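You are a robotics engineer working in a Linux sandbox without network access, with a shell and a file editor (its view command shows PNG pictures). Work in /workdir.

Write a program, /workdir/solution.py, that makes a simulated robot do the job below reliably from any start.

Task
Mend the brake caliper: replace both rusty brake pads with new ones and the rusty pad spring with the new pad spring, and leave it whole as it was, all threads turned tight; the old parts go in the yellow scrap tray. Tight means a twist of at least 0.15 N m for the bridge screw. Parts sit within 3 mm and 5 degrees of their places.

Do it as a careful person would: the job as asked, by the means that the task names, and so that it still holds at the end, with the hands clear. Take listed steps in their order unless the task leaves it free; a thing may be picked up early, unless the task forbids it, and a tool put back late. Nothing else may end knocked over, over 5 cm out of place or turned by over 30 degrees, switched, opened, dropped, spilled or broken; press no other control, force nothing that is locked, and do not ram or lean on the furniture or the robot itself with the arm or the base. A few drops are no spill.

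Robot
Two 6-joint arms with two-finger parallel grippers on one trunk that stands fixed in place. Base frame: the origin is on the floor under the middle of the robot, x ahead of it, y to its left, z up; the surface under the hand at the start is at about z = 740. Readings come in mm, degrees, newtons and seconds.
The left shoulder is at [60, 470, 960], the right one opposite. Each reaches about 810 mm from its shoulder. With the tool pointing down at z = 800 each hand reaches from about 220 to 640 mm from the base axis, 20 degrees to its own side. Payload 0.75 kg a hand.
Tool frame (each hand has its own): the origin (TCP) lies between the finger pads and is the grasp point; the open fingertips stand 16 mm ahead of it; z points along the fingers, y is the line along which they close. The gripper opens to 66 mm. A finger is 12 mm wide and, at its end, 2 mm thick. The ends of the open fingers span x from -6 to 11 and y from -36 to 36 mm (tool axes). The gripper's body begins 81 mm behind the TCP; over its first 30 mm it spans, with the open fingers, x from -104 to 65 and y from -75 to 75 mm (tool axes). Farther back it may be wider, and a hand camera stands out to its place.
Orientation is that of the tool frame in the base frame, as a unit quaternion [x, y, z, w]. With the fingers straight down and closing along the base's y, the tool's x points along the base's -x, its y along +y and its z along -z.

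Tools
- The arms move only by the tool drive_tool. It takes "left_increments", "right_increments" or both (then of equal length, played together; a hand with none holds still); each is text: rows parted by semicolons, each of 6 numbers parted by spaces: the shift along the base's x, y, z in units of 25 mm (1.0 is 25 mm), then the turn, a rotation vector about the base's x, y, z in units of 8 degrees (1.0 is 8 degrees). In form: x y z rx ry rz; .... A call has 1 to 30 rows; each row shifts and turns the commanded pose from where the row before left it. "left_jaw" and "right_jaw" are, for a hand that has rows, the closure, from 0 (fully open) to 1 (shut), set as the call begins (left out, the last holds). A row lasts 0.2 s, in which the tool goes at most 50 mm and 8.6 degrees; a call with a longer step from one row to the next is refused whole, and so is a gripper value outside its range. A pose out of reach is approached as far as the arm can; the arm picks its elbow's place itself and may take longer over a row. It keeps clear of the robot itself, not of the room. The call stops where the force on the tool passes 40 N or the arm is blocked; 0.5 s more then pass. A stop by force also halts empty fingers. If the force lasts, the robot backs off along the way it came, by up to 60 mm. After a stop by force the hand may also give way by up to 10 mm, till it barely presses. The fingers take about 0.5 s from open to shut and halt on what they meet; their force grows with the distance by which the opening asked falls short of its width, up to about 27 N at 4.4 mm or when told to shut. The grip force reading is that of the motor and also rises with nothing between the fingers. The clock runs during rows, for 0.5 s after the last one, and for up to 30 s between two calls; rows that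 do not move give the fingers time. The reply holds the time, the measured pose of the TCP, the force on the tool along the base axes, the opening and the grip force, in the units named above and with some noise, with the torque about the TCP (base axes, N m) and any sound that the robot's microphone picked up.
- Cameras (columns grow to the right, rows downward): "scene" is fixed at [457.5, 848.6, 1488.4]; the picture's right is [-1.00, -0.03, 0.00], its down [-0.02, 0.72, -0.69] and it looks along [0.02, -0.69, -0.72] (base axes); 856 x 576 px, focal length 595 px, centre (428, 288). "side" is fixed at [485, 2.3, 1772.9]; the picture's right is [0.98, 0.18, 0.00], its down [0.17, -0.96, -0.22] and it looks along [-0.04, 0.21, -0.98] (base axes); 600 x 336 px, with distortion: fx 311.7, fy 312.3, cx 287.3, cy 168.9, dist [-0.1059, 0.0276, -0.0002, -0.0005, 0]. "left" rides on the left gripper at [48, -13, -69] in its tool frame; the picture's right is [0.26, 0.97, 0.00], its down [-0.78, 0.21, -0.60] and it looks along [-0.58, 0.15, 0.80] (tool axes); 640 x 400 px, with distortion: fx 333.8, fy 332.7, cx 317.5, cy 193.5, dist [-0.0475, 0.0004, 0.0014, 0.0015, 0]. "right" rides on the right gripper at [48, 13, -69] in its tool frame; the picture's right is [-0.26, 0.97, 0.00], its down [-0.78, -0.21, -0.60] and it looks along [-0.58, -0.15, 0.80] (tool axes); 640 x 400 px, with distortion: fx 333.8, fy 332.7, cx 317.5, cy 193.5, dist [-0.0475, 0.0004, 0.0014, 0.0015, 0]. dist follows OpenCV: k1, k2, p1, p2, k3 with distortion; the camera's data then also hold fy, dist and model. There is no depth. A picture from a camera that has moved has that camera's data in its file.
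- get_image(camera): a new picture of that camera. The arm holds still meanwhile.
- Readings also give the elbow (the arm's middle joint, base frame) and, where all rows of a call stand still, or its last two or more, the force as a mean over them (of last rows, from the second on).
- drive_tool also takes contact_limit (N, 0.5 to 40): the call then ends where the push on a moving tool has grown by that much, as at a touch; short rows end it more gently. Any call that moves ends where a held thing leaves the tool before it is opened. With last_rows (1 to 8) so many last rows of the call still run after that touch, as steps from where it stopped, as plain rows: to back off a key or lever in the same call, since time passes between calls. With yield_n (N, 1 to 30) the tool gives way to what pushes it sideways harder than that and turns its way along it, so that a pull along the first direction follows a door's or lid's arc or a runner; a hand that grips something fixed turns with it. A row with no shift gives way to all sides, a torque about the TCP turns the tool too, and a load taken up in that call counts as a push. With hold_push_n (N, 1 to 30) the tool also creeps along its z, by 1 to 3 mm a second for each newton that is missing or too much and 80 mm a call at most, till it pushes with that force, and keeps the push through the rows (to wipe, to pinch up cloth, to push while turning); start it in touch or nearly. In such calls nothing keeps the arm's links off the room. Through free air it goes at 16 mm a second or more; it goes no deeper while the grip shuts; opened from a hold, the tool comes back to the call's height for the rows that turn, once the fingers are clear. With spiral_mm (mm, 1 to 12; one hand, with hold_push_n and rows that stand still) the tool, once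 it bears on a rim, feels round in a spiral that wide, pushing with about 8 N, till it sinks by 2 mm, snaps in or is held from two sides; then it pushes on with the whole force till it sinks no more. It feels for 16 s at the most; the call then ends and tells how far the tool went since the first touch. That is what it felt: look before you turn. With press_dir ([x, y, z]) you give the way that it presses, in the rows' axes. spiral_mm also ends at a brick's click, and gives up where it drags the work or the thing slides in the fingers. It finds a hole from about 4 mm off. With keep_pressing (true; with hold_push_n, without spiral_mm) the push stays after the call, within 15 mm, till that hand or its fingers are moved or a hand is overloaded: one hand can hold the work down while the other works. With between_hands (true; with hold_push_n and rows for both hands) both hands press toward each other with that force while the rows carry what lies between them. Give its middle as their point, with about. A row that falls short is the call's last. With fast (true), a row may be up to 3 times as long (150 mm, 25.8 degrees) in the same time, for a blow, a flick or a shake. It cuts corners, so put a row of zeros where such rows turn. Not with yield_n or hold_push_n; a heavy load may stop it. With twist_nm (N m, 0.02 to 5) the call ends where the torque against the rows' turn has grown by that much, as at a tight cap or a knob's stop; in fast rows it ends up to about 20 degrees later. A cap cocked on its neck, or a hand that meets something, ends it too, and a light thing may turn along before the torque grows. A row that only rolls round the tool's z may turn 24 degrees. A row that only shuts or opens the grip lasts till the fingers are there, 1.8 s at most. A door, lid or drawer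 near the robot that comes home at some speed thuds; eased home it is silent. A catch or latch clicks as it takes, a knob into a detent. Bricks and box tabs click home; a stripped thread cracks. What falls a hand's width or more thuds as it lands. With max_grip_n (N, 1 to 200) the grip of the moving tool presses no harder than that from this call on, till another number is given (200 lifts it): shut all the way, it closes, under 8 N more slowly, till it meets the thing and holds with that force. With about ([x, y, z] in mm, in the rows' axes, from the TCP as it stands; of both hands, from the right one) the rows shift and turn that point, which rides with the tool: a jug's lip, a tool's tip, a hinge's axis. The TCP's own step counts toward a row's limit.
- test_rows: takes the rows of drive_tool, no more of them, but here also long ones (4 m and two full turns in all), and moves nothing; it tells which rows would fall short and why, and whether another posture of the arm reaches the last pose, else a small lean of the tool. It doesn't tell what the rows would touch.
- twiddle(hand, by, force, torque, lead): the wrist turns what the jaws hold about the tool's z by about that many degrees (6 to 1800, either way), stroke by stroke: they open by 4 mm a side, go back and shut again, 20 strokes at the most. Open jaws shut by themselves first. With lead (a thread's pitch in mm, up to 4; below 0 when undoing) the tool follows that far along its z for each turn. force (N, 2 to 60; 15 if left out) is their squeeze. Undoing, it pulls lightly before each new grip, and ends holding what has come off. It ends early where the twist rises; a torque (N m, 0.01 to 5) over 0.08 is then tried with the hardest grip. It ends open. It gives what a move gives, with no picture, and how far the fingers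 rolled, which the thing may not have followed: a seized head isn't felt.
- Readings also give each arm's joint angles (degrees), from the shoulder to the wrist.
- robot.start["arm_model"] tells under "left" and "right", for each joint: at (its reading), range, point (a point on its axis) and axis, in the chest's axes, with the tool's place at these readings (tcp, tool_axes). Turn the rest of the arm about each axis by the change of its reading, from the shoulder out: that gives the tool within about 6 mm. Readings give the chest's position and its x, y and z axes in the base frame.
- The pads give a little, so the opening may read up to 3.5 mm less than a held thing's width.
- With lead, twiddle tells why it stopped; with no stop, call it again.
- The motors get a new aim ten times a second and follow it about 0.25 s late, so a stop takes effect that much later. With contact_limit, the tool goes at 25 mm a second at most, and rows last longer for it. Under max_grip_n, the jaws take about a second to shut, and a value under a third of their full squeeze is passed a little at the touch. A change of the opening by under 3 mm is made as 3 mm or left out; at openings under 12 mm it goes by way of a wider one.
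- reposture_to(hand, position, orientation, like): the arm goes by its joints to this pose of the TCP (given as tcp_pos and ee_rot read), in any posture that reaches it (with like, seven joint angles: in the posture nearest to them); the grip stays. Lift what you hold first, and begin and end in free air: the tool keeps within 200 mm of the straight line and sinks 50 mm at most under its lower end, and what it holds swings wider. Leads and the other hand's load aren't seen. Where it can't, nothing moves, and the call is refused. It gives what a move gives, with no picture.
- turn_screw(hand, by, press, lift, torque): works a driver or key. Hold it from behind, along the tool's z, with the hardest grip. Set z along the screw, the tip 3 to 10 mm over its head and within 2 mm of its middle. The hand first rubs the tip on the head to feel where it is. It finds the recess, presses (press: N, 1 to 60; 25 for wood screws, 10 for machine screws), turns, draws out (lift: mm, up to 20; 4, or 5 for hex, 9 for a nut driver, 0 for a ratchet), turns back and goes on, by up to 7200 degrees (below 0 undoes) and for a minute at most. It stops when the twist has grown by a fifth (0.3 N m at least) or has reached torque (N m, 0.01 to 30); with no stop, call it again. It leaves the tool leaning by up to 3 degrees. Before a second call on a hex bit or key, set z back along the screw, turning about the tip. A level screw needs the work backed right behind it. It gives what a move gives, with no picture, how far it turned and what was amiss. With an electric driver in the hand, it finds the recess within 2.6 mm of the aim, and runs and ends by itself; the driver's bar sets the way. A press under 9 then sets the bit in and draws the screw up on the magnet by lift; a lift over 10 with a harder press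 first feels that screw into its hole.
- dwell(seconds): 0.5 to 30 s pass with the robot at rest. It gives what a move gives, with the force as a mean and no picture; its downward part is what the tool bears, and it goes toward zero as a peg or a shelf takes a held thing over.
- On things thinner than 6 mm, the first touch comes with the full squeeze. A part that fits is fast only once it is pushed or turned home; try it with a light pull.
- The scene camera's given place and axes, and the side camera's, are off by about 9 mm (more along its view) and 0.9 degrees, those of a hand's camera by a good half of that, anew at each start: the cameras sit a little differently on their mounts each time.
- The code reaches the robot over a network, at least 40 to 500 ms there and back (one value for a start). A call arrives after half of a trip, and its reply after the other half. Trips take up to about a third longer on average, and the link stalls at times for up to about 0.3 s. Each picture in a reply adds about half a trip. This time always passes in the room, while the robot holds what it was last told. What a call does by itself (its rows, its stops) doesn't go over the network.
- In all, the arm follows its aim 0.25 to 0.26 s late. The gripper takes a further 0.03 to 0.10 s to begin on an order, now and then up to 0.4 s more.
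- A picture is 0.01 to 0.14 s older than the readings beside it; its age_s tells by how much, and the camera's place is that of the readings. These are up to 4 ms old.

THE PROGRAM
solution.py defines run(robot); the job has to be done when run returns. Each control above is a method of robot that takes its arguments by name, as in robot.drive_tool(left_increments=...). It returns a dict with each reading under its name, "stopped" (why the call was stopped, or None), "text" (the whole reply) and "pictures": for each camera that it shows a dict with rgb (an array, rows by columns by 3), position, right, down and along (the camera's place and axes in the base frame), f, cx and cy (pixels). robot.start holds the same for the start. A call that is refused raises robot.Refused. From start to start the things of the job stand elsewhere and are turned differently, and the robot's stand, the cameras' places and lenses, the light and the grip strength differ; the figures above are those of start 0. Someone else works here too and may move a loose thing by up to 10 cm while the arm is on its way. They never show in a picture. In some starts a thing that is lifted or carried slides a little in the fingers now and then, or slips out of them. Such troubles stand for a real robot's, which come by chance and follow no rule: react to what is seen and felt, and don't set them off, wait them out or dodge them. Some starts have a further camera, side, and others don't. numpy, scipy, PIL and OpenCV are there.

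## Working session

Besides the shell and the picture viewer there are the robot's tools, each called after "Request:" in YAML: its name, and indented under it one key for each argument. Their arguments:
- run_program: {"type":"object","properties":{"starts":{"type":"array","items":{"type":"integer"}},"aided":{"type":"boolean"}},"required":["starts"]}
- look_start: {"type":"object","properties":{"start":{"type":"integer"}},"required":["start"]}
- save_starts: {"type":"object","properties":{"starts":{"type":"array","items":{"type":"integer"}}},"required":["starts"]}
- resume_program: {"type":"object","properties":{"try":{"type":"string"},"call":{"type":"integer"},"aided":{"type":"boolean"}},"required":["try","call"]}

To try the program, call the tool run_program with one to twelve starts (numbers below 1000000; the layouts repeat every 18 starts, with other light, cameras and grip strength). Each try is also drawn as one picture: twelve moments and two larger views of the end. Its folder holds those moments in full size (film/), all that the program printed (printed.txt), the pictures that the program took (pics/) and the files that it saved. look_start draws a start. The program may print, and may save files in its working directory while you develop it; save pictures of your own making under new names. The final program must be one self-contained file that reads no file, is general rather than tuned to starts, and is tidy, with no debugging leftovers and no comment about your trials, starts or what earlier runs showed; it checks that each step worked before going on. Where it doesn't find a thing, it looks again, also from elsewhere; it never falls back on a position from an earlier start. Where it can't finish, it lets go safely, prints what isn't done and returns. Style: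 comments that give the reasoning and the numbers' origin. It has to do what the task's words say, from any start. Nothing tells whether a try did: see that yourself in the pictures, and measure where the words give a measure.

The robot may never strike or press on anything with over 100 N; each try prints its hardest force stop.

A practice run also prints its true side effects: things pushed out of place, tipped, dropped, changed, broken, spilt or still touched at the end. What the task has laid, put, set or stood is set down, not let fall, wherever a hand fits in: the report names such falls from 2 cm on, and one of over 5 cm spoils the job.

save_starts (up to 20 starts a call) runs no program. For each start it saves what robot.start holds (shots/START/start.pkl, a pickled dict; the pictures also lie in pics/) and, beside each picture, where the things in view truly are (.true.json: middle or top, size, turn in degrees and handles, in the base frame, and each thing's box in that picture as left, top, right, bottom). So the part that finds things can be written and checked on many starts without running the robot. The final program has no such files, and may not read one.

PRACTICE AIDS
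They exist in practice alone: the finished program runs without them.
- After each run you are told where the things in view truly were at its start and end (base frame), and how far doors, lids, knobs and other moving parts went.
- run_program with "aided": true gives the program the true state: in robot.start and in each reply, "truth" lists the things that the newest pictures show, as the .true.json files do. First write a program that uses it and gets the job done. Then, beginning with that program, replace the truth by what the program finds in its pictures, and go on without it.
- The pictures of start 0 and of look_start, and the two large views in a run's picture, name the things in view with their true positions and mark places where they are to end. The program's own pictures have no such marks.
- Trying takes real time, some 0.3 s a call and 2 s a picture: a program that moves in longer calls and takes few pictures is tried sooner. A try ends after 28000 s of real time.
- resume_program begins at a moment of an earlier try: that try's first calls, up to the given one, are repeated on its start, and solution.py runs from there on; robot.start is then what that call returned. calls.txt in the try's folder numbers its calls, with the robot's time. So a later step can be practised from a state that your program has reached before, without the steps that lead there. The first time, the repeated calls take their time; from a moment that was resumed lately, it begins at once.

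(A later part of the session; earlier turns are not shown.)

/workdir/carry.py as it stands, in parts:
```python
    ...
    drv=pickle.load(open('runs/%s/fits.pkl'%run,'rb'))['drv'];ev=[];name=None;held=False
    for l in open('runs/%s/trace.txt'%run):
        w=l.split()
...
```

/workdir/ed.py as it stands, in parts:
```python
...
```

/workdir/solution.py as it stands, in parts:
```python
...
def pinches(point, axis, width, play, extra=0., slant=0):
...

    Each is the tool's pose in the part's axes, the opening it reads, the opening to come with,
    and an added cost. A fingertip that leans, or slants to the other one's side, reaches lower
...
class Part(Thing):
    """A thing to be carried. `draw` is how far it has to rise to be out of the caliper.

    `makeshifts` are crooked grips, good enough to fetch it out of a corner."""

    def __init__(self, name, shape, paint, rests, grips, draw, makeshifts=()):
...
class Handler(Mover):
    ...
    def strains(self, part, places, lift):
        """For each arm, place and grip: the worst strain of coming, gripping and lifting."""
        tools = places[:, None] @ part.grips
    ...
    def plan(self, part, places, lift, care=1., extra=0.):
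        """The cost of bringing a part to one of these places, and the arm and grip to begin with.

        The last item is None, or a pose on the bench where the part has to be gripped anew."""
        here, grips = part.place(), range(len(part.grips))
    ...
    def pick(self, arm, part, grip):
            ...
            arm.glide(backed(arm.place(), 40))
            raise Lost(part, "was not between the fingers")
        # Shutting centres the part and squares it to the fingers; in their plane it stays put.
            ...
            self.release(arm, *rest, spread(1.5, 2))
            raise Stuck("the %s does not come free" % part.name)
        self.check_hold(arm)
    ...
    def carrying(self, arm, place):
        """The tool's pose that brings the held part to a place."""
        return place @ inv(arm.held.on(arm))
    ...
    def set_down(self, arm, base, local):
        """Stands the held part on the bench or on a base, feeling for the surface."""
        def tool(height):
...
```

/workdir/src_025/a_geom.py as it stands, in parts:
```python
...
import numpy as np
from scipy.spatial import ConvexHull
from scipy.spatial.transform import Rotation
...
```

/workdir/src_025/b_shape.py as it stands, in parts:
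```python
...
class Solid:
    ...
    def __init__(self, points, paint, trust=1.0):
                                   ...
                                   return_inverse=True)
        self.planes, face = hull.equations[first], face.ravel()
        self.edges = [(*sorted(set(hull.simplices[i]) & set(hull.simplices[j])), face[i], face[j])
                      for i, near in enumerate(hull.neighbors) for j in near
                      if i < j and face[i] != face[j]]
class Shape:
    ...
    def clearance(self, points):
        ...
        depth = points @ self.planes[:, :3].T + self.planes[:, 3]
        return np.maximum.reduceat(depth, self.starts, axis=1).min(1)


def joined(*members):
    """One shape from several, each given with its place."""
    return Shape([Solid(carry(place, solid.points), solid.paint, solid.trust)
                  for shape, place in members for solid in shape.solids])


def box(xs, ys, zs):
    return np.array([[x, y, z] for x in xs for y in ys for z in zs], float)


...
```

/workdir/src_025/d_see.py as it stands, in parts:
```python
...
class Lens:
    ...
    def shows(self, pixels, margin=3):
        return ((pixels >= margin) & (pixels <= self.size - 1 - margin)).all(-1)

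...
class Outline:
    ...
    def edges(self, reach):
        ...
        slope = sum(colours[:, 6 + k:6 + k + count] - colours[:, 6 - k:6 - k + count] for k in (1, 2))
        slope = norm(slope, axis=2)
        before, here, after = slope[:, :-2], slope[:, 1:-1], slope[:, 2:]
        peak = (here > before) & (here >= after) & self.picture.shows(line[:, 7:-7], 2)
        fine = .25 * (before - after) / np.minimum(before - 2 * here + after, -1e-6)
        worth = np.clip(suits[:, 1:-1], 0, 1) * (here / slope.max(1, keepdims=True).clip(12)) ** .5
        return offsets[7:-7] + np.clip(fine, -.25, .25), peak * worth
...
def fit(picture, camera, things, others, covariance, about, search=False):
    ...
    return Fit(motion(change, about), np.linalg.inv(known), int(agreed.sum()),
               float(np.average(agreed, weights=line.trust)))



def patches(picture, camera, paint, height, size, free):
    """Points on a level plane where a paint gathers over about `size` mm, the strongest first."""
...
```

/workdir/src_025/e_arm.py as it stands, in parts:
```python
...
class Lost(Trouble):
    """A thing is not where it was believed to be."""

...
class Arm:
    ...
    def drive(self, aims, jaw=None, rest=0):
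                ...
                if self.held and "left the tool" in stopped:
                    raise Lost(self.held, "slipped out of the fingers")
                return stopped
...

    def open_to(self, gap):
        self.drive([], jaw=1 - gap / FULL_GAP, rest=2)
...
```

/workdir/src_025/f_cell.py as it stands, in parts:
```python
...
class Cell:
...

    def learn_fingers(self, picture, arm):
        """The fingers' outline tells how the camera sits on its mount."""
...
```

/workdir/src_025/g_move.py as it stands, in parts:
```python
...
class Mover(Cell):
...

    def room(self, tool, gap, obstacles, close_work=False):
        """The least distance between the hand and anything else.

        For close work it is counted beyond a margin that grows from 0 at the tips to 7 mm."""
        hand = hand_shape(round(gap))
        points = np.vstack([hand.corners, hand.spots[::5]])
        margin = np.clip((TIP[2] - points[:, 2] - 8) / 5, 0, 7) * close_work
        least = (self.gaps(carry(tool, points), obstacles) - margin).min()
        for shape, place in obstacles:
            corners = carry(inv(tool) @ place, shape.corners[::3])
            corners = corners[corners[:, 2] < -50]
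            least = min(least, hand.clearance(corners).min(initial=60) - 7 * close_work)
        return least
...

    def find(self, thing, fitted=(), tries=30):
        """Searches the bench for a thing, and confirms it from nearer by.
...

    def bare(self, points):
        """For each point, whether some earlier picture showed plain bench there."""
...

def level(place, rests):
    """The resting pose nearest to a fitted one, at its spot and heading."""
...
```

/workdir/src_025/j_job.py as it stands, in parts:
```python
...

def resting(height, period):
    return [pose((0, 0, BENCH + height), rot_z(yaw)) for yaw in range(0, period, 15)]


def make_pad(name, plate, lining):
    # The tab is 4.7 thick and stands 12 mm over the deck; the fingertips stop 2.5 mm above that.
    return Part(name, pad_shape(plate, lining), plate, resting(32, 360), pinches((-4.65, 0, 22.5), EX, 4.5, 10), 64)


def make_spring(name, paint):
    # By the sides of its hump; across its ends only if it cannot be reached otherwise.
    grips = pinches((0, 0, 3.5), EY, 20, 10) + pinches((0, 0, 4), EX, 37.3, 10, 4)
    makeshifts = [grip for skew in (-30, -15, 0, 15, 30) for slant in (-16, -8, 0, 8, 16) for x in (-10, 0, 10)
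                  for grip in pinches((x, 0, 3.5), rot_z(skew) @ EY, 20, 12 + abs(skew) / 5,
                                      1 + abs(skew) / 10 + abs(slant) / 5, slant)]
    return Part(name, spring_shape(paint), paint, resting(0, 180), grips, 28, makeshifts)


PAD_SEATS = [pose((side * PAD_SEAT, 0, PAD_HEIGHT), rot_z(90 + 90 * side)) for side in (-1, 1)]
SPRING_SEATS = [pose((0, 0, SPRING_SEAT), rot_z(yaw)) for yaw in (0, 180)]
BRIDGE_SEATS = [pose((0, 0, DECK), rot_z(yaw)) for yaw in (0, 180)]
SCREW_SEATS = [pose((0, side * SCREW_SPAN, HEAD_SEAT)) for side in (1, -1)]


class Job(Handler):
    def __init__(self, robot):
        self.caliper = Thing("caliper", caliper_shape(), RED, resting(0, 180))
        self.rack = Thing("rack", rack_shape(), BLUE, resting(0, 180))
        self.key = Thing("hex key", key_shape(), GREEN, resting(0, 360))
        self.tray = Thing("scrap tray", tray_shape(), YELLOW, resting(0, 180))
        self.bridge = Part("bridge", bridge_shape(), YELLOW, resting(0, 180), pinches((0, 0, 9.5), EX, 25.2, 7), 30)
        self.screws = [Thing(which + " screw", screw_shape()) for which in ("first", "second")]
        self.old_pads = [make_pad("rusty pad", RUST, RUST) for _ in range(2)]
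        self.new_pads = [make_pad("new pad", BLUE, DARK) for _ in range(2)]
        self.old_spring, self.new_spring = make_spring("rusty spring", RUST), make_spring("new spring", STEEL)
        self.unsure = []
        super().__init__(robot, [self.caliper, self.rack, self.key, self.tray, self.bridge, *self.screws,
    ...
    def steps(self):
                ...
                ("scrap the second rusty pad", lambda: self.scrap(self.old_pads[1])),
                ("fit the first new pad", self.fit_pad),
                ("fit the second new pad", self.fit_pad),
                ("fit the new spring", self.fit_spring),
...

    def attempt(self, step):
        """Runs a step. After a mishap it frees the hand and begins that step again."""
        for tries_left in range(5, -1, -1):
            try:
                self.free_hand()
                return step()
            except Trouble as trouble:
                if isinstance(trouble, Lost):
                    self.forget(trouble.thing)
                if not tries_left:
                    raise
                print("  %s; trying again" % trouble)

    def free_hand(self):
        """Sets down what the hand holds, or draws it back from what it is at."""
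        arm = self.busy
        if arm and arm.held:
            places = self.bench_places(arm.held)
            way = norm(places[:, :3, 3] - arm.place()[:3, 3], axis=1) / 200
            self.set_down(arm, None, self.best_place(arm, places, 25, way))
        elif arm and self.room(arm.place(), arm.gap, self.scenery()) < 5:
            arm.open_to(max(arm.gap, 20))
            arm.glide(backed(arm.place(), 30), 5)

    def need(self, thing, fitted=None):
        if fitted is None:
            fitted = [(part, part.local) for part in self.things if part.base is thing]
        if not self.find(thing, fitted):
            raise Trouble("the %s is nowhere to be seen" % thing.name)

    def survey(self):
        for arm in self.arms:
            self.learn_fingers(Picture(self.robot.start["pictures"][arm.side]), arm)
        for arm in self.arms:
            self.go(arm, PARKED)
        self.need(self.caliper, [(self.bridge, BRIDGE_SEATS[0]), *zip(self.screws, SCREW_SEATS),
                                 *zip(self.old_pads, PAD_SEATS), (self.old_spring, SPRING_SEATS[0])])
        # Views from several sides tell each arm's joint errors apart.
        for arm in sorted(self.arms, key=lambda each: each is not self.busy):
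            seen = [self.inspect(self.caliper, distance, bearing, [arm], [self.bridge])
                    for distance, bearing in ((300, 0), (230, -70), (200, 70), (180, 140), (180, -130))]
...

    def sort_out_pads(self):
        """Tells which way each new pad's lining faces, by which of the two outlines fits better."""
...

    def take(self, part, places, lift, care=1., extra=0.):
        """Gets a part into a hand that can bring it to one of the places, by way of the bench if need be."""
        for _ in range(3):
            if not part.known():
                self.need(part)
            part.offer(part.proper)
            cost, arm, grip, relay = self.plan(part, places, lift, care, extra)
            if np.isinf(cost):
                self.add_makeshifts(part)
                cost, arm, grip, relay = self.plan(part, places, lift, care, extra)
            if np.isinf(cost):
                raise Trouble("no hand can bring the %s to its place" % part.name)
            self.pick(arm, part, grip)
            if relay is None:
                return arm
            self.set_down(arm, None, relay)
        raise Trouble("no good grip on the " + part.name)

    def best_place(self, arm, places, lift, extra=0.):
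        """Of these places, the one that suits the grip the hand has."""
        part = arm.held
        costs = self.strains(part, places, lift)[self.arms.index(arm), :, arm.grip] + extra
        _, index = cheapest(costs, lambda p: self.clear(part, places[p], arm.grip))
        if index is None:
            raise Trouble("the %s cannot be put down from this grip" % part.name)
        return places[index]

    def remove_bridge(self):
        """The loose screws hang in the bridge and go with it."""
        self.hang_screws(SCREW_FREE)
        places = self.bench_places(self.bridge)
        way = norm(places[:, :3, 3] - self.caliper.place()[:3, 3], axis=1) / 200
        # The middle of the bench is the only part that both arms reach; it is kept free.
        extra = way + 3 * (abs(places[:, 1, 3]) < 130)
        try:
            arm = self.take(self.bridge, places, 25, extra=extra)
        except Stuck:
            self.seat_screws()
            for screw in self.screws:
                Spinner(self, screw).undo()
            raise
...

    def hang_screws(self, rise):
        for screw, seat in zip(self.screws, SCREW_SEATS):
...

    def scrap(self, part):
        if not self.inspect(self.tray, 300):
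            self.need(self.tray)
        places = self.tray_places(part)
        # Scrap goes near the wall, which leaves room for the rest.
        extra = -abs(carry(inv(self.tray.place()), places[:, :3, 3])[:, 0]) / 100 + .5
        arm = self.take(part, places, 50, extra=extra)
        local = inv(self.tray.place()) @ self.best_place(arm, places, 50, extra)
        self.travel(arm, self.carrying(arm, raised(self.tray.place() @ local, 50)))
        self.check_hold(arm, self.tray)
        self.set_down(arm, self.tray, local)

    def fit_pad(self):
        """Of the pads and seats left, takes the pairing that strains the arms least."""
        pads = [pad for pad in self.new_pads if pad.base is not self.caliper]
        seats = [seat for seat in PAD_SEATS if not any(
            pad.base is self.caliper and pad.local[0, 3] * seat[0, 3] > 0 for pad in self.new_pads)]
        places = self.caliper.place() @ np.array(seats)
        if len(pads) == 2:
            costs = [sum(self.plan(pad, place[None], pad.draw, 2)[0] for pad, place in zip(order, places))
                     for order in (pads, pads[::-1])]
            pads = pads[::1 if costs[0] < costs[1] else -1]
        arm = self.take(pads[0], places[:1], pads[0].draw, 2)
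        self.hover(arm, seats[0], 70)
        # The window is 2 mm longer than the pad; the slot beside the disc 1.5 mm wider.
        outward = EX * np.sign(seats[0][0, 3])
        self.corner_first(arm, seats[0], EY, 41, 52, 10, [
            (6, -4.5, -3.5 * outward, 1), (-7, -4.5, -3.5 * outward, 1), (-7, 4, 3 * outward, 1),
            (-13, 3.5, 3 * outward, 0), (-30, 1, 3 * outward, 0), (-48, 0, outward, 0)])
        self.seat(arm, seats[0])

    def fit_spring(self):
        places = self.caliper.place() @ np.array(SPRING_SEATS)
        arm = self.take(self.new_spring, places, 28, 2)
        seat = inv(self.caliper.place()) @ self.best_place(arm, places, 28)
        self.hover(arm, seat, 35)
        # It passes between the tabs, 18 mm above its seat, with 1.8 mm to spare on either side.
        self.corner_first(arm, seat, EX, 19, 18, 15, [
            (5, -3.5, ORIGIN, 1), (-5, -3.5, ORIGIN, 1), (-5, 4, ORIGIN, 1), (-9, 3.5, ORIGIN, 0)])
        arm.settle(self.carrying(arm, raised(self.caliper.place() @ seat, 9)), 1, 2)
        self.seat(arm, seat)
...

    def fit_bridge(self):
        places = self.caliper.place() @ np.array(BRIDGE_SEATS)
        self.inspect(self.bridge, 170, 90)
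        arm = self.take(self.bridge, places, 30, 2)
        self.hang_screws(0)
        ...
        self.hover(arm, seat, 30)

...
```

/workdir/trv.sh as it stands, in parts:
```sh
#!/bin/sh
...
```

```bash
cd /workdir && python3 - <<'E'
from ed import *
sub('src/d_see.py','''        slope = norm(slope, axis=2)
''','''        slope = norm(slope, axis=2)
        # Steel loses its tint at a grazing view, so there any sharp step from a grey counts too.
        grey = sample(self.picture.paint[GREY], line)[:, 2:2 + count] * (self.inner == STEEL)[:, None]
        suits = np.maximum(suits, grey * np.clip((slope - 12) / 50, 0, .5))
''')
E
cat dev.py; cat > st1.py <<'E'
from fv import *
for run in sys.argv[1:]:
    d,job=logs(run);out=[]
    old={int(l.split('#')[1].split()[0]):l.split('spring ')[1].split(' d ')[0] for l in open('runs/%s/trace.txt'%run) if 'learn#' in l and 'new spring' in l}
    for k in old:
        job,p,arm,thing,f=state(run,k);rec=[]
        of=G['fit']
        def ff(*a,**kw): r=of(*a,**kw);rec.append(r);return r
        G['fit']=ff;P0=thing.place();ok=job.learn(p,arm,thing,**f['k']);P1=thing.place()
        fp=''
        if not thing.base:
          for sh in ((15,0,0),(0,22,0),(-30,30,0)):
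            job,p,arm,thing,f=state(run,k);thing.local=shifted(thing.local,np.array(sh,float));o=job.learn(p,arm,thing,**f['k']);fp+='!' if o and norm(thing.place()[:3,3]-P1[:3,3])>5 else '.'
        G['fit']=of
        out.append('%d:%s>%s%d/%.2f%s'%(k,old[k].replace(' ',''),'ok' if ok else 'NO',rec[0].count,rec[0].share,fp))
    print(run,' '.join(out[:22]))
E
python3 st1.py 025_start17 025_start1 025_start16 025_start3 025_start5 025_start9 025_start10
```

```text
import glob,pickle,json,os,sys,time
import numpy as np
np.set_printoptions(precision=2,suppress=True,linewidth=200)
def load(names=None):
    g={}
    for f in sorted(glob.glob('/workdir/src/*.py')):
        if names is None or os.path.basename(f)[0] in names: exec(compile(open(f).read(),f,'exec'),g)
    return g
globals().update({k:v for k,v in load().items() if not k.startswith('__')})
from mont import mont
from zoom import zoom
def overlay(pic,cam,things,others=(),s=2,crop=None,gamma=.8,):
    im=(255*(pic.rgb[...,::-1]/255.)**gamma).astype(np.uint8)
    im=cv2.resize(im,None,fx=s,fy=s,interpolation=cv2.INTER_CUBIC)
    l=Outline(pic,cam,things,others,most=1000)
    if len(l.points):
        o,w=l.edges(4); ok=((abs(o)<1.2)&(w>.2)).any(1)
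        for p,k in zip(l.pixels,ok): cv2.circle(im,tuple(np.int32(((p+.5)*s-.5)*16)),14,(0,255,0) if k else (255,0,255),-1,cv2.LINE_AA,4)
    if crop: x,y,w,h=[int(c*s) for c in crop]; im=im[y:y+h,x:x+w]
    return im
def tool_of(r,h): return pose(r[h+'_tcp_pos'],Rotation.from_quat(r[h+'_ee_rot']).as_matrix())
025_start17 17:ok84/0.93>ok87/0.97... 163:ok119/0.82>ok142/0.99!.. 164:ok140/0.85>ok165/0.99... 165:ok109/0.61>ok158/0.88... 166:ok137/0.78>ok153/0.88 168:NO91/0.52>ok158/0.89 169:NO89/0.51>ok154/0.89 171:NO59/0.34>ok145/0.85 172:NO62/0.35>ok147/0.84 174:NO100/0.58>ok129/0.74 175:ok99/0.57>ok129/0.74 176:NO65/0.37>ok123/0.72 177:NO66/0.37>ok143/0.81 178:NO45/0.29>ok136/0.88... 179:NO36/0.33>ok98/0.91... 180:NO37/0.34>ok96/0.89... 181:NO33/0.32>ok93/0.89... 182:NO36/0.31>ok107/0.93... 183:ok74/0.81>ok86/0.95... 184:NO45/0.31>ok137/0.93... 185:NO33/0.31>ok97/0.89... 186:NO37/0.35>ok97/0.92...
025_start1 17:ok95/0.93>ok99/0.98... 144:ok114/0.97>ok110/0.94... 145:ok124/0.90>ok127/0.92... 146:ok94/0.75>ok92/0.73... 147:NO13/0.10>NO16/0.13 148:NO23/0.18>NO23/0.18 149:NO22/0.17>NO26/0.21 150:NO24/0.19>NO26/0.21 151:ok156/0.97>ok157/0.98... 152:ok143/0.92>ok148/0.95... 153:ok116/0.83>ok128/0.91... 154:ok118/0.78>ok120/0.79 156:ok110/0.73>ok124/0.84 158:ok121/0.80>ok122/0.81 160:ok93/0.66>ok100/0.71 162:ok111/0.97>ok110/0.96
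025_start16 17:ok100/0.96>ok100/0.96... 144:ok122/0.87>ok133/0.96... 145:ok155/0.87>ok160/0.89... 146:ok125/0.75>ok144/0.85... 147:ok132/0.73>ok151/0.85 149:ok139/0.78>ok146/0.83 151:ok146/0.82>ok148/0.82 153:ok146/0.82>ok157/0.89 155:ok115/0.93>ok115/0.93
025_start3 17:ok99/0.94>ok102/0.97... 142:ok120/0.90>ok129/0.97... 143:ok144/0.86>ok154/0.91... 144:ok128/0.84>ok137/0.89... 145:ok150/0.90>ok148/0.90 147:ok106/0.65>ok132/0.80 149:ok133/0.82>ok144/0.89 151:ok127/0.77>ok153/0.94 153:ok112/0.97>ok112/0.97
025_start5 17:ok99/0.93>ok101/0.95... 140:ok124/0.83>ok140/0.93... 141:ok152/0.84>ok160/0.88... 142:ok133/0.84>ok142/0.88... 143:ok150/0.87>ok156/0.90 145:ok137/0.89>ok146/0.94 147:ok138/0.80>ok147/0.85 149:ok160/0.94>ok158/0.93 151:ok140/0.95>ok139/0.95
025_start9 17:ok105/0.99>ok106/1.00... 146:ok132/0.88>ok146/0.97... 147:ok140/0.77>ok173/0.95... 148:ok120/0.71>ok144/0.87... 149:ok146/0.84>ok157/0.90 151:ok146/0.83>ok151/0.86 153:ok157/0.89>ok157/0.89 155:ok151/0.85>ok158/0.89 157:ok95/0.95>ok93/0.95
025_start10 17:NO0/0.00>NO0/0.00... 18:ok106/0.97>ok107/0.98... 141:ok93/0.98>ok91/0.96... 142:ok105/0.89>ok113/0.91... 143:ok114/0.90>ok114/0.93... 144:ok123/0.95>ok128/0.99 145:ok118/0.91>ok118/0.91 146:ok124/1.00>ok124/1.00!.. 147:ok126/0.95>ok129/0.98... 148:ok123/0.95>ok123/0.95... 149:ok125/0.91>ok128/0.93 151:ok111/0.81>ok117/0.85 153:ok110/0.82>ok115/0.85 155:ok113/0.84>ok119/0.88 156:NO78/0.57>NO74/0.54 157:ok110/0.80>ok114/0.81 158:ok118/1.00>ok119/1.00!.. 159:ok133/0.99>ok132/0.98... 160:ok123/0.94>ok127/0.97... 161:ok119/0.89>ok120/0.90 163:ok111/0.83>ok120/0.90 165:ok111/0.83>ok116/0.87
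```

```bash
cd /workdir && grep -n "#14[5-9]\|#15[01] " runs/025_start1/trace.txt | cut -c1-170; a=$(grep "learn#146 " runs/025_start1/trace.txt | awk '{print $1}'); ./trv.sh 025_start1 $a $((a+40)) | head -20; python3 fv.py 025_start1:146 025_start1:147 025_start1:149 025_start1:151
```

```text
325: 573  1173   learn#145 p105 r new spring ok 124/0.90 d 0.4/0.0 at [118.1  15.9   7.1] yaw 22 tilt 0 ERR [ 0.1 -1.1  1.1] yaw -0 tilt 0
327: 579  1178   learn#146 p106 r new spring ok 94/0.75 d 0.2/0.1 at [118.1  15.8   7. ] yaw 22 tilt 0 ERR [ 0.1 -1.2  1. ] yaw -0 tilt 0
331: 587  1188   learn#147 p107 r new spring NO 13/0.10 d 0.0/0.0 at [116.5  13.4  34.3] yaw 21 tilt 0 ERR [-2.5  1.4  0.3] yaw 15 tilt 3
332: 587  1188   learn#148 p107 r new spring NO 23/0.18 d 0.0/0.0 at [116.5  13.4  34.3] yaw 21 tilt 0 ERR [-2.5  1.4  0.3] yaw 15 tilt 3
334: 591  1210   learn#149 p108 r new spring NO 22/0.17 d 0.0/0.0 at [-126.4    8.6   35.9] yaw -160 tilt 1 ERR [ 2.6 -1.4  0.9] yaw 16 tilt 3
335: 591  1210   learn#150 p108 r new spring NO 24/0.19 d 0.0/0.0 at [-126.4    8.6   35.9] yaw -160 tilt 1 ERR [ 2.6 -1.4  0.9] yaw 16 tilt 3
339: 601  1226   learn#151 p109 r new spring ok 156/0.97 d 2.9/15.2 at [-130.3    9.5    6.9] yaw -175 tilt 0 ERR [ 0.7 -0.5  0.9] yaw 0 tilt 0
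 579 1178 #146 p106 r new spring ok 94/0.75 d 0.2/0.1 at [118.1 15.8 7.] y22 t0 ERR [0.1 -1.2 1.] y-0 t0
 583 1183 settle False 3 [-0.2 -0.8 1.4 0. 0. -0.1]
 584 1185 shut 19.2 force 29
 586 1188 settle True 1 [0.4 1.2 2.6 0.3 -0.4 0.7]
 587 1188 #147 p107 r new spring NO 13/0.10 d 0.0/0.0 at [116.5 13.4 34.3] y21 t0 ERR [-2.5 1.4 0.3] y15 t3
 587 1188 #148 p107 r new spring NO 23/0.18 d 0.0/0.0 at [116.5 13.4 34.3] y21 t0 ERR [-2.5 1.4 0.3] y15 t3
 587 1188 set_down None [345. -150. 740.] -160
 591 1210 #149 p108 r new spring NO 22/0.17 d 0.0/0.0 at [-126.4 8.6 35.9] y-160 t1 ERR [2.6 -1.4 0.9] y16 t3
 591 1210 #150 p108 r new spring NO 24/0.19 d 0.0/0.0 at [-126.4 8.6 35.9] y-160 t1 ERR [2.6 -1.4 0.9] y16 t3
 593 1214 settle True 0 [0.4 0.3 0.1 -0.1 0.2 0.1]
 594 1216 release at [-128.1 7.6 7.3] y-160 t1 ERR [0.9 -2.4 -27.7] y16 t3 lead [-0.1 1.4 0.1 0. -0.6 0.2]
 598 1221 pick new spring right grip 28 lean 0 [48. 47. 88. 1. 46. 24.] at [-128.1 7.7 6.9] y-160 t0 ERR [0.9 -2.3 -28.1] y16 t3
 601 1226 #151 p109 r new spring ok 156/0.97 d 2.9/15.2 at [-130.3 9.5 6.9] y-175 t0 ERR [0.7 -0.5 0.9] y0 t0
 603 1228 #152 p110 r new spring ok 143/0.92 d 0.3/0.1 at [-130.3 9.7 6.8] y-175 t0 ERR [0.7 -0.3 0.8] y0 t0
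 606 1232 settle True 1 [-1.2 0.1 0.5 -0.3 0.2 -0.3]
 607 1232 #153 p111 r new spring ok 116/0.83 d 0.2/0.1 at [-130.3 9.6 6.8] y-175 t0 ERR [0.7 -0.4 0.8] y0 t0
 609 1235 settle True 1 [-0.6 -0.7 -0.8 0.3 -0.1 0.3]
 610 1236 shut 18.9 force 29
 612 1240 settle True 1 [0.6 0.4 -1.4 0.2 -0.3 0.1]
 613 1240 #154 p112 r new spring ok 118/0.78 d 0.9/0.3 at [-130.6 9.7 38.8] y-175 t1 ERR [1.4 -0.3 0.8] y0 t1
```

View /workdir/v/fv.png

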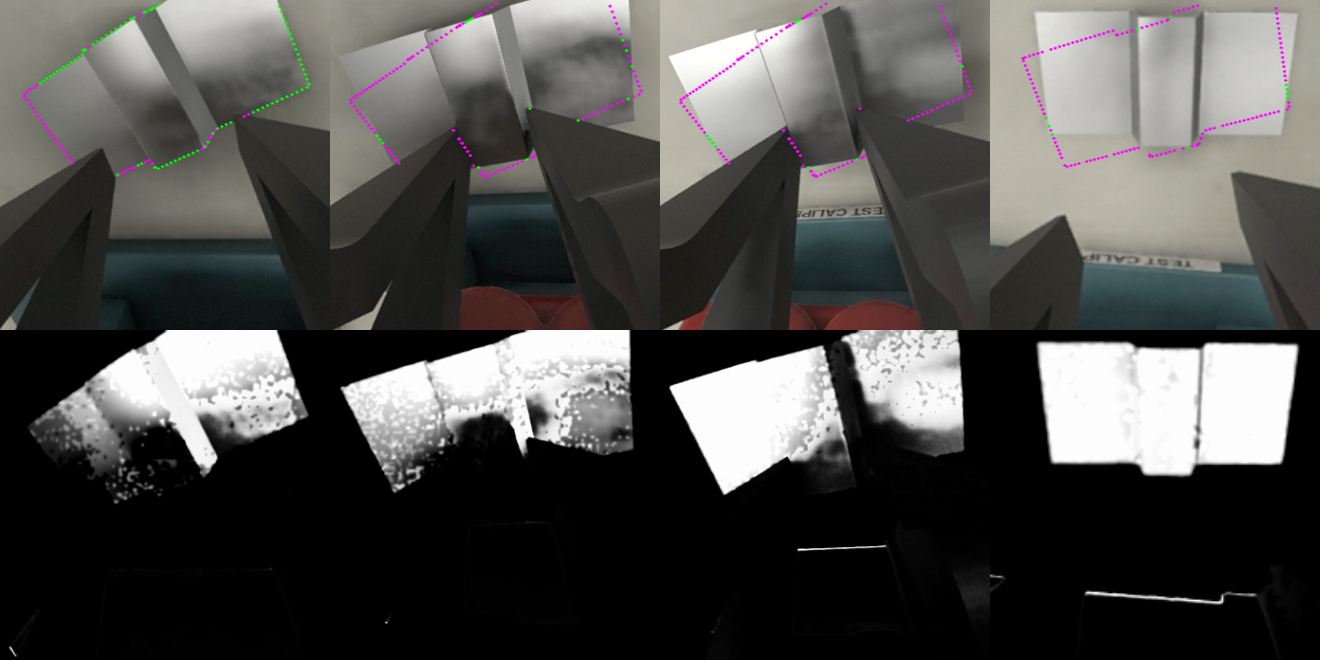

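```bash
cd /workdir && python3 - <<'E'
from ed import *
# ---- shapes
sub('src/b_shape.py','''        self.planes, face = hull.equations[first], face.ravel()
''','''        self.planes, face = hull.equations[first], face.ravel()
        self.triangles, self.normals = self.points[hull.simplices], hull.equations[:, :3]
''','''        return np.maximum.reduceat(depth, self.starts, axis=1).min(1)
''','''        return np.maximum.reduceat(depth, self.starts, axis=1).min(1)

    def skin(self, count):
        """At most so many points spread over the surface, with the normal and the paint at each."""
        corners, normals, paints = (np.concatenate(x) for x in zip(*(
            (solid.triangles, solid.normals, [solid.paint] * len(solid.normals)) for solid in self.solids)))
        areas = np.cumsum(norm(np.cross(corners[:, 1] - corners[:, 0], corners[:, 2] - corners[:, 0]), axis=1))
        k = np.searchsorted(areas, (np.arange(count) + .5) / count * areas[-1])
        points = np.einsum("nc,ncx->nx", np.random.default_rng(0).dirichlet((1, 1, 1), count), corners[k])
        outer = self.clearance(points + .5 * normals[k]) > .2
        return points[outer], normals[k[outer]], paints[k[outer]]
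''')
sub('src/a_geom.py','from scipy.spatial import ConvexHull','from scipy import ndimage\nfrom scipy.spatial import ConvexHull')
sub('src/d_see.py','''weights=line.trust)))



def patches''','''weights=line.trust)))


def patches''')
open('src/d_see.py','a').write('''

class Witness:
    """What a picture says about a fallen part: by how much each pixel suits each paint better
    than it suits the things known to lie there."""

    def __init__(self, picture, camera, others):
        self.picture, self.camera, self.others = picture, camera, others
        self.depth, behind = (each.reshape(picture.grid.shape[:2]).repeat(4, 0).repeat(4, 1)
                              for each in first_hit(camera, picture.rays(picture.grid.reshape(-1, 2)), others))
        paints = picture.paint.copy()
        paints[[GREY, STEEL]] = paints[GREY] - paints[STEEL], (paints[GREY] + paints[STEEL]) / 2
        self.gain = blurred(paints - np.take_along_axis(paints, behind[None], 0), 1.2)

    def says(self, points, paint):
        """The gain where these points show, and whether they do."""
        local = carry(inv(self.camera), points)
        pixels = self.picture.pixels(local)
        x, y = np.moveaxis(np.int32(pixels + .5).clip(0, self.picture.size - 1), -1, 0)
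        shown = self.picture.shows(pixels) & (local[..., 2] > 30) & (local[..., 2] < self.depth[y, x] + 3)
        return self.gain[paint, y, x] * shown, shown


def lattice(*axes):
    return np.stack(np.meshgrid(*axes, indexing="ij"), -1)


def clusters(witnesses, shape, near):
    """Points in the room around `near` where all pictures that see them show the shape's paints."""
    span = np.arange(-210, 211, 6.)
    points = lattice(near[0] + span, near[1] + span, BENCH + np.arange(2, 170, 6.))
    gains, shown = zip(*(np.max([witness.says(points, paint) for paint in set(shape.paints)], axis=0)
                         for witness in witnesses))
    agreed = np.where(shown, gains, 1).min(0).clip(0) * (np.sum(shown, axis=0) >= min(2, len(witnesses)))
    mass = ndimage.gaussian_filter(agreed, 2)
    peaks = (mass == ndimage.maximum_filter(mass, 11)) & (mass > max(.01, .2 * mass.max()))
    return points[peaks][np.argsort(-mass[peaks])]


def likeliest(witnesses, shape, point, gaps):
    """The score and pose near a point in which the shape covers most of what looks like it.

    Many random attitudes are improved side by side. `gaps` tells how deep points lie in things."""
    skin, normals, paints = shape.skin(450)
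    span, chance = np.arange(-75, 76, 3.), np.random.default_rng(0)
    depths = np.array([gaps(sheet.reshape(-1, 3)) for sheet in point + lattice(span, span, span)])
    depths = (-1.5 - depths.reshape((len(span),) * 3)).clip(0, 10)

    def scores(turns, middles, every):
        points = (skin[::every] - shape.middle) @ turns.transpose(0, 2, 1) + middles[:, None]
        cells = np.int32((points - point - span[0]) / 3 + .5).clip(0, len(span) - 1)
        total = -.3 * depths[tuple(np.moveaxis(cells, -1, 0))].mean(1)
        for witness in witnesses:
            facing = (unit(witness.camera[:3, 3] - middles)[:, None] @ turns @ normals[::every].T)[:, 0]
            total += (witness.says(points, paints[::every])[0] * facing.clip(0)).mean(1)
        return total

    def improved(turns, middles, sizes, every):
        for size in sizes:
            steps = size * chance.standard_normal((len(turns), 24, 6)) * chance.random((len(turns), 24, 1))
            steps[:, 0] = 0
            turns = (turn(2 * steps[..., 3:].reshape(-1, 3)).reshape(-1, 24, 3, 3) @ turns[:, None]).reshape(-1, 3, 3)
            middles = (middles[:, None] + steps[..., :3]).reshape(-1, 3)
            score = scores(turns, middles, every)
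            best = score.reshape(-1, 24).argmax(1) + np.arange(0, len(score), 24)
            turns, middles = turns[best], middles[best]
        order = np.argsort(-score[best])
        return turns[order], middles[order], score[best][order]

    turns, middles = Rotation.random(4000, 0).as_matrix(), point + 9 * chance.standard_normal((4000, 3))
    best = np.argsort(-scores(turns, middles, 4))[:90]
    turns, middles, _ = improved(turns[best], middles[best], (12, 12, 10, 8, 8, 6, 6, 4), 4)
    # The parts look much alike when turned over, so the best few are tried each way round.
    flips = np.array([np.eye(3), rot_x(180), rot_y(180), rot_z(180)])
    turns, middles = (turns[:7, None] @ flips).reshape(-1, 3, 3), middles[:7].repeat(4, 0)
    turns, middles, _ = improved(turns, middles, (10, 10, 8, 6, 6, 4, 4, 3, 3), 2)
    turns, middles, score = improved(turns[:8], middles[:8], (4, 4, 3, 3, 2, 2, 2, 1.5, 1.5, 1, 1), 1)
    return score[0], pose(middles[0] - turns[0] @ shape.middle, turns[0])
''')
E
cat > src/h_hand.py <<'E'


# ---------------------------------------------------------------------------------------------
# Picking parts up and setting them down. A grip is the tool's pose in the part's axes, the
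# opening it reads, the opening to come with, and an added cost if it is a makeshift.
# ---------------------------------------------------------------------------------------------

def pinches(point, axis, width, play, extra=0., slant=0):
    """Grips from above that close along an axis at a point of a part, at every lean about it.

    A fingertip that leans, or slants to the other one's side, reaches lower with one corner, so
    it grips higher."""
    grips = []
    for closing in (axis, -axis):
        for lean in range(-45, 46, 5):
            along = turn(closing * lean) @ -EZ
            axes = turn(np.cross(axis, EZ) * slant) @ np.array([np.cross(closing, along), closing, along]).T
            tips = np.add(point, EZ * (4 * abs(axes[2, 0]) + .4 * (width + play) * abs(axes[2, 1])))
            grips.append((pose(tips - axes @ TIP, axes), width, width + play, extra))
    return grips


def all_round(points, axis, width, play, extra):
    """Grips along an axis that come from any side; the farther past a point they reach, the better."""
    grips = []
    for along in turn(np.outer(range(0, 360, 10), axis)) @ np.roll(axis, 1):
        for closing in (axis, -axis):
            axes = np.array([np.cross(closing, along), closing, along]).T
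            grips += [(pose(point + depth * along - axes @ TIP, axes), width, width + play, extra + (5 - depth) / 3)
                      for point in points for depth in (5, 3, 1.5, 0, -1)]
    return grips


def stance(shape, rotation):
    """The shape on the bench in this attitude."""
    return pose((0, 0, BENCH - (shape.corners @ rotation[2]).min()), rotation)


class Part(Thing):
    """A thing to be carried. `draw` is how far it has to rise to be out of the caliper.

    `makeshifts` are grips good enough to fetch it out of a corner or to set it up after a fall.
    `tilts` are turns in which it may be put down if upright cannot be done, with their cost."""

    def __init__(self, name, shape, paint, period, draw, grips, makeshifts, tilts=()):
        self.stances = [(stance(shape, rotation), cost) for rotation, cost in ((np.eye(3), 0), *tilts)]
        super().__init__(name, shape, paint, resting(self.stances[0][0][2, 3] - BENCH, period))
        self.proper, self.makeshifts, self.draw = grips, makeshifts, draw
        self.offer(grips)

    def offer(self, grips):
        """Names the grips to plan with; a held part has just the one it is in."""
        self.grips, self.widths, self.openings, self.extras = (np.array(x) for x in zip(*grips))

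    def admits(self, grip):
        """Whether the open hand gets to a grip without touching the part itself."""
        hand, points = hand_shape(round(self.openings[grip])), carry(inv(self.grips[grip]), self.shape.spots[::2])
        return all(hand.clearance(points + EZ * back).min() > 1 for back in (0, 12, 30))


def held_doubt(local, mm, degrees, twist=.4):
    """The doubt about a held part: between flat fingers it can slide and swing, but hardly twist."""
    to_part = np.kron(np.eye(2), local[:3, :3].T) @ lever(local[:3, 3] - TIP)
    return to_part @ spread((mm, .25, mm), (twist, degrees, twist)) @ to_part.T


class Handler(Mover):
    RELAY = 5.      # what setting a part down on the way and gripping it anew counts, in strain

    def strains(self, part, places, lift):
        """For each arm, place and grip: the worst strain of coming, gripping and lifting."""
        tools = places[:, None] @ part.grips
        return part.extras + np.array([np.max([arm.strain(tools), arm.strain(raised(tools, lift)),
                                               arm.strain(backed(tools, 40))], axis=0) for arm in self.arms])

    def clear(self, part, place, grip, others=None):
        """Whether there is room for the hand; a makeshift grip does with half the margin."""
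        others = self.scenery(without=self.riders(part)) if others is None else others
        tool, margin = place @ part.grips[grip], 3.5 if part.extras[grip] else 7
        return all(self.room(backed(tool, back), part.openings[grip], others, margin) > 0 for back in (0, 30))

    def taking(self, part):
        """For each arm and grip, the cost of taking the part from where it is."""
        here = part.place()
        costs = self.strains(part, here[None], self.lift_of(part))
        costs[..., [not (np.isfinite(costs[..., g]).any() and self.clear(part, here, g))
                    for g in range(len(part.grips))]] = np.inf
        return costs

    def offer_makeshifts(self, part):
        """Offers whatever grips work where the part lies, the best one from each side."""
        grips, here, chosen = [*part.proper, *part.makeshifts], part.place(), {}
        part.offer(grips)
        costs = self.strains(part, here[None], self.lift_of(part)).min(0)[0]
        for g in np.argsort(costs)[:np.isfinite(costs).sum()]:
            side = tuple(part.grips[g, :3, :3].round(1).ravel())
            if side not in chosen and len(chosen) < 45 and part.admits(g) and self.clear(part, here, g):
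                chosen[side] = grips[g]
        if not chosen:
            raise Trouble("no hand gets at the " + part.name)
        part.offer(chosen.values())

    def bench_places(self, part, rest=None):
        """Poses on bare bench that leave 20 mm free all round the part, upright unless told.

        Farther out than x = 570 the arms aim badly."""
        rest = part.rests[0] if rest is None else rest
        xs, ys = np.arange(240, 700, 5.), np.arange(-540, 540, 5.)
        ground = lattice(xs, ys, [BENCH]).reshape(-1, 3)
        others = self.scenery(without=self.riders(part))
        free = np.min([self.gaps(ground + EZ * height, others) - height for height in (2, 14)], axis=0) > -.1
        places = np.array([pose((x, y, 0), rot_z(yaw)) for x in range(320, 571, 25)
                           for y in range(-450, 451, 25) for yaw in range(0, 360, 20)]) @ rest
        points = places[:, :2, :3] @ part.shape.spots[::10].T + places[:, :2, 3:]
        cells = np.int32((points[:, 0] - xs[0]) / 5), np.int32((points[:, 1] - ys[0]) / 5)
        for usable in (free & self.bare(ground), free):
            margin = 5 * cv2.distanceTransform(np.uint8(usable).reshape(len(xs), -1), cv2.DIST_L2, 3)
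            fitting = margin[cells].min(1) > 20
            if fitting.sum() > 100:
                break
        return places[fitting]

    def plan(self, part, places, lift, care=1., extra=0.):
        """The cost of bringing a part to one of these places, and the arm and grip to begin with.

        The last item is None, or a pose on the bench where the part has to be gripped anew."""
        part.offer(part.proper)
        here, grips, take = part.place(), range(len(part.grips)), self.taking(part)
        leave = care * self.strains(part, places, lift) + np.reshape(extra, (-1, 1))
        direct, index = cheapest(take + leave, lambda a, p, g: self.clear(part, places[p], g))
        best = (direct, self.arms[index[0]], index[2], None) if index else (np.inf, None, None, None)
        if direct > self.RELAY + 1 and np.isfinite(take).any():
            finish = np.array([[cheapest(row[:, g], lambda p: self.clear(part, places[p], g), 4)[0]
                                for g in grips] for row in leave])
            spots = self.bench_places(part)
            between = self.strains(part, spots, 25) / 2
            legs = take + between, between + finish[:, None]
            way = norm(spots[:, :3, 3] - here[:3, 3], axis=1) + norm(spots[:, :3, 3] - places[0, :3, 3], axis=1)
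            totals = sum(leg.min((0, 2)) for leg in legs) + way / 600 + self.RELAY

            # These totals leave out whether the hand has room, so they only bound the cost from below.
            for s in np.argsort(totals)[:80]:
                if totals[s] >= best[0] - .3:
                    break
                (first, index), (second, _) = (
                    cheapest(leg[:, s], lambda a, g: self.clear(part, spots[s], g), 12) for leg in legs)
                total = first + second + way[s] / 600 + self.RELAY
                if total < best[0]:
                    best = total, self.arms[index[0]], index[1], spots[s]
        return best

    def plan_aside(self, part, take):
        """The arm, grip and place by which a part best gets onto the bench near the caliper.

        A part that cannot be set upright is turned with its top toward the robot, from where the
        next grip can lean the most."""
        best = np.inf, None, None, None
        for rest, cost in part.stances:
            roomy = [self.clear(part, shifted(rest, (450, 0, 1)), g, []) for g in range(len(part.grips))]
            costs = take + np.where(roomy, cost, np.inf)
            if costs.min() < best[0]:
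                places = self.bench_places(part, rest)
                way = sum(norm(places[:, :3, 3] - thing.place()[:3, 3], axis=1) for thing in (part, self.caliper))
                costs = costs + self.strains(part, places, 25) / 2 + (way / 200 + 3 * places[:, 0, 2])[:, None]
                total, index = cheapest(costs, lambda a, p, g: self.clear(part, raised(places[p], 1), g), 1000)
                if total < best[0]:
                    best = total, self.arms[index[0]], index[2], places[index[1]]
        if np.isinf(best[0]):
            raise Trouble("no hand can put the %s on the bench" % part.name)
        return best[1:]

    def put_aside(self, arm):
        """Sets the held part on the bench; unless that is upright, it may topple and is looked for anew."""
        part = arm.held
        _, _, place = self.plan_aside(part, np.array([[[0 if each is arm else np.inf]] for each in self.arms]))
        self.set_down(arm, None, place)
        if place[2, 2] < .99:
            self.forget(part)

    def bring_out(self, part):
        self.offer_makeshifts(part)
        arm, grip, _ = self.plan_aside(part, self.taking(part))
        self.pick(arm, part, grip)
        self.put_aside(arm)

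    def lift_of(self, part):
        """How far a part has to rise to be free: the rack's slots are 16 mm deep, and a part that
        lies on its side may swing down."""
        return (part.draw if part.base is self.caliper else 30) + 35 * min(1, 1 - part.place()[2, 2])

    def sees(self, arm, part):
        """Corrects the belief from where the hand is now. Returns whether the part shows there."""
        picture = self.snap(arm)
        if part.base:
            self.learn(picture, arm, part.base)
        return self.learn(picture, arm, part, count=20)

    def pick(self, arm, part, grip):
        def tool(back=0):
            return backed(part.place() @ part.grips[grip], back)

        def check():
            # Someone may have moved it meanwhile, unless it is in the caliper.
            if not self.sees(arm, part) and part.base is not self.caliper:
                raise Lost(part, "is not where it was")

        width, opening = part.widths[grip], part.openings[grip]
        self.use(arm)
        arm.open_to(opening)
        if arm.joints_for(tool(90)) is not None:
            self.travel(arm, tool(90))
            self.sees(arm, part)
        self.travel(arm, tool(40))
        check()
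        arm.glide(tool(16), 6)
        arm.settle(tool(16), 1.2, 2)
        check()
        arm.glide(tool(), 3)
        arm.settle(tool(), 1.5, 1, tries=3)
        arm.shut()
        if not width - 2.2 < arm.gap < .4 * width + .6 * opening:
            arm.open_to(opening)
            arm.glide(backed(arm.place(), 40))
            raise Lost(part, "was not between the fingers")
        # Shutting centres the part and squares it to the fingers; in their plane it stays put.
        nominal, lift, crooked = inv(part.grips[grip]), self.lift_of(part), part.extras[grip] > 0
        rest = part.base, part.on(part.base) if part.base else part.place()
        local = motion(change_between(nominal, part.on(arm), TIP) * (1, 0, 1, 0, 1, 0), TIP) @ nominal
        self.put(part, arm, local, held_doubt(local, 1, 1.2 + 3 * crooked, .4 + 3 * crooked))
        part.offer([(inv(local), width, opening, 1)])
        arm.held, gripped = part, arm.place()
        stopped = arm.glide(raised(gripped, lift), 4)
        if not stopped:
            arm.settle(raised(gripped, lift), 4, 4, tries=3)
        if stopped or arm.miss(raised(gripped, lift))[2] > 6:
            arm.lower(gripped)
            self.release(arm, *rest, spread(1.5, 2))
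            raise Stuck("the %s does not come free" % part.name)
        self.check_hold(arm)

    def check_hold(self, arm, over=None):
        """Makes sure the part is still held, and sees how it sits now; it creeps in any grip."""
        part = arm.held
        if arm.gap < part.widths[0] / 2:
            raise Lost(part, "slipped out of the fingers")
        picture = self.snap(arm)
        if over:
            self.learn(picture, arm, over)
        self.widen(part, held_doubt(part.on(arm), 1, 1, .2))
        if not self.learn(picture, arm, part, count=15, share=.7):
            self.refit(picture, arm)
        part.grips[0] = inv(part.on(arm))
        return picture

    def refit(self, picture, arm):
        """Finds the held part after it has slid, or swung about the line between the fingertips."""
        part, tool = arm.held, arm.place()
        others, trials = self.scenery(arm, self.riders(part)), []
        axes, was = np.kron(np.eye(2), tool[:3, :3]), part.on(arm)
        for swing, twist in ((0, .5), *((angle, 5) for angle in range(-90, 91, 15))):
            result = fit(picture, arm.camera(), [(part.shape, tool @ turned(was, EY * swing, TIP))], others,
                         axes @ spread((3.5, .5, 3.5), (twist, 7, twist)) @ axes.T, carry(tool, TIP), search=True)
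            if result.good(20, .6):
                trials.append((result.share - 5 / result.count - abs(swing) / 900, twist,
                               inv(tool) @ result.step @ tool @ turned(was, EY * swing, TIP)))
                if result.good(40, .8):
                    break
        if trials:
            _, twist, local = max(trials, key=lambda trial: trial[0])
            self.put(part, arm, local, held_doubt(local, 1, 1.5, min(twist, 1.5)))
            self.learn(picture, arm, part, count=15)

    def carrying(self, arm, place):
        """The tool's pose that brings the held part to a place."""
        return place @ inv(arm.held.on(arm))

    def release(self, arm, base, local, doubt):
        part, arm.held = arm.held, None
        self.put(part, base, local, doubt)
        arm.follow([arm.joints])    # takes the push off, lest the hand jump as it opens
        arm.open_to(part.openings[0])
        arm.glide(backed(arm.place(), 20), 4)
        arm.glide(backed(arm.place(), 20), 6)

    def set_down(self, arm, base, local):
        """Stands the held part on the bench or on a base, feeling for the surface."""
        def tool(height):
            return self.carrying(arm, raised(base.place() @ local if base else local, height))

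        self.travel(arm, tool(25))
        self.check_hold(arm, base)
        arm.glide(tool(10), 4)
        arm.settle(tool(10), 3, 2.5, tries=3)
        for depth in (4, 8, 12, 16):
            arm.glide(tool(-depth), 2.5, touching=True)
            if -arm.miss(tool(-depth))[2] > 3.5:
                break
        reached = level(arm.held.on(base) if base else arm.held.place(), [local])
        self.release(arm, base, reached, upright_doubt(reached, 2, 2))
E
python3 - <<'E'
from ed import *
sub('src/g_move.py','''    def room(self, tool, gap, obstacles, close_work=False):
        """The least distance between the hand and anything else.

        For close work it is counted beyond a margin that grows from 0 at the tips to 7 mm."""
''','''    def room(self, tool, gap, obstacles, margin=0.):
        """The least distance between the hand and anything else.

        It is counted beyond a margin, which shrinks to nothing toward the fingertips."""
''','''        margin = np.clip((TIP[2] - points[:, 2] - 8) / 5, 0, 7) * close_work
        least = (self.gaps(carry(tool, points), obstacles) - margin).min()
''','''        margins = margin * np.clip((TIP[2] - points[:, 2] - 8) / 35, 0, 1)
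        least = (self.gaps(carry(tool, points), obstacles) - margins).min()
''','- 7 * close_work)','- margin)')
between('src/g_move.py','    def find(self','    def bare','''    def find(self, thing, tries=30):
        """Searches the bench for an upright thing, with what sits in it, and confirms it from nearer by."""
        fitted = [part for part in self.things if part.base is thing]
        whole = joined((thing.shape, np.eye(4)), *((part.shape, part.local) for part in fitted))
        for _, (picture, camera, others, error) in zip(range(tries), self.lookouts(thing.last)):
            found = [place for _, place in hunt(picture, camera, whole, thing.paint, thing.rests, others)
                     if all(shape.clearance(carry(inv(other) @ place, whole.spots[::5])).min() > -error / 3
                            for shape, other in self.scenery())]
            for place in found[:1]:
                self.put(thing, None, level(place, thing.rests), upright_doubt(place, error, 3))
                if self.inspect(thing, 200 + 1.2 * whole.radius, along=fitted):
                    return True
                self.put(thing, None, None, SURE)
        return False

    def witnesses(self, point):
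        """Three pictures of the surroundings of a point, from above anything that may have fallen there."""
        if self.busy:
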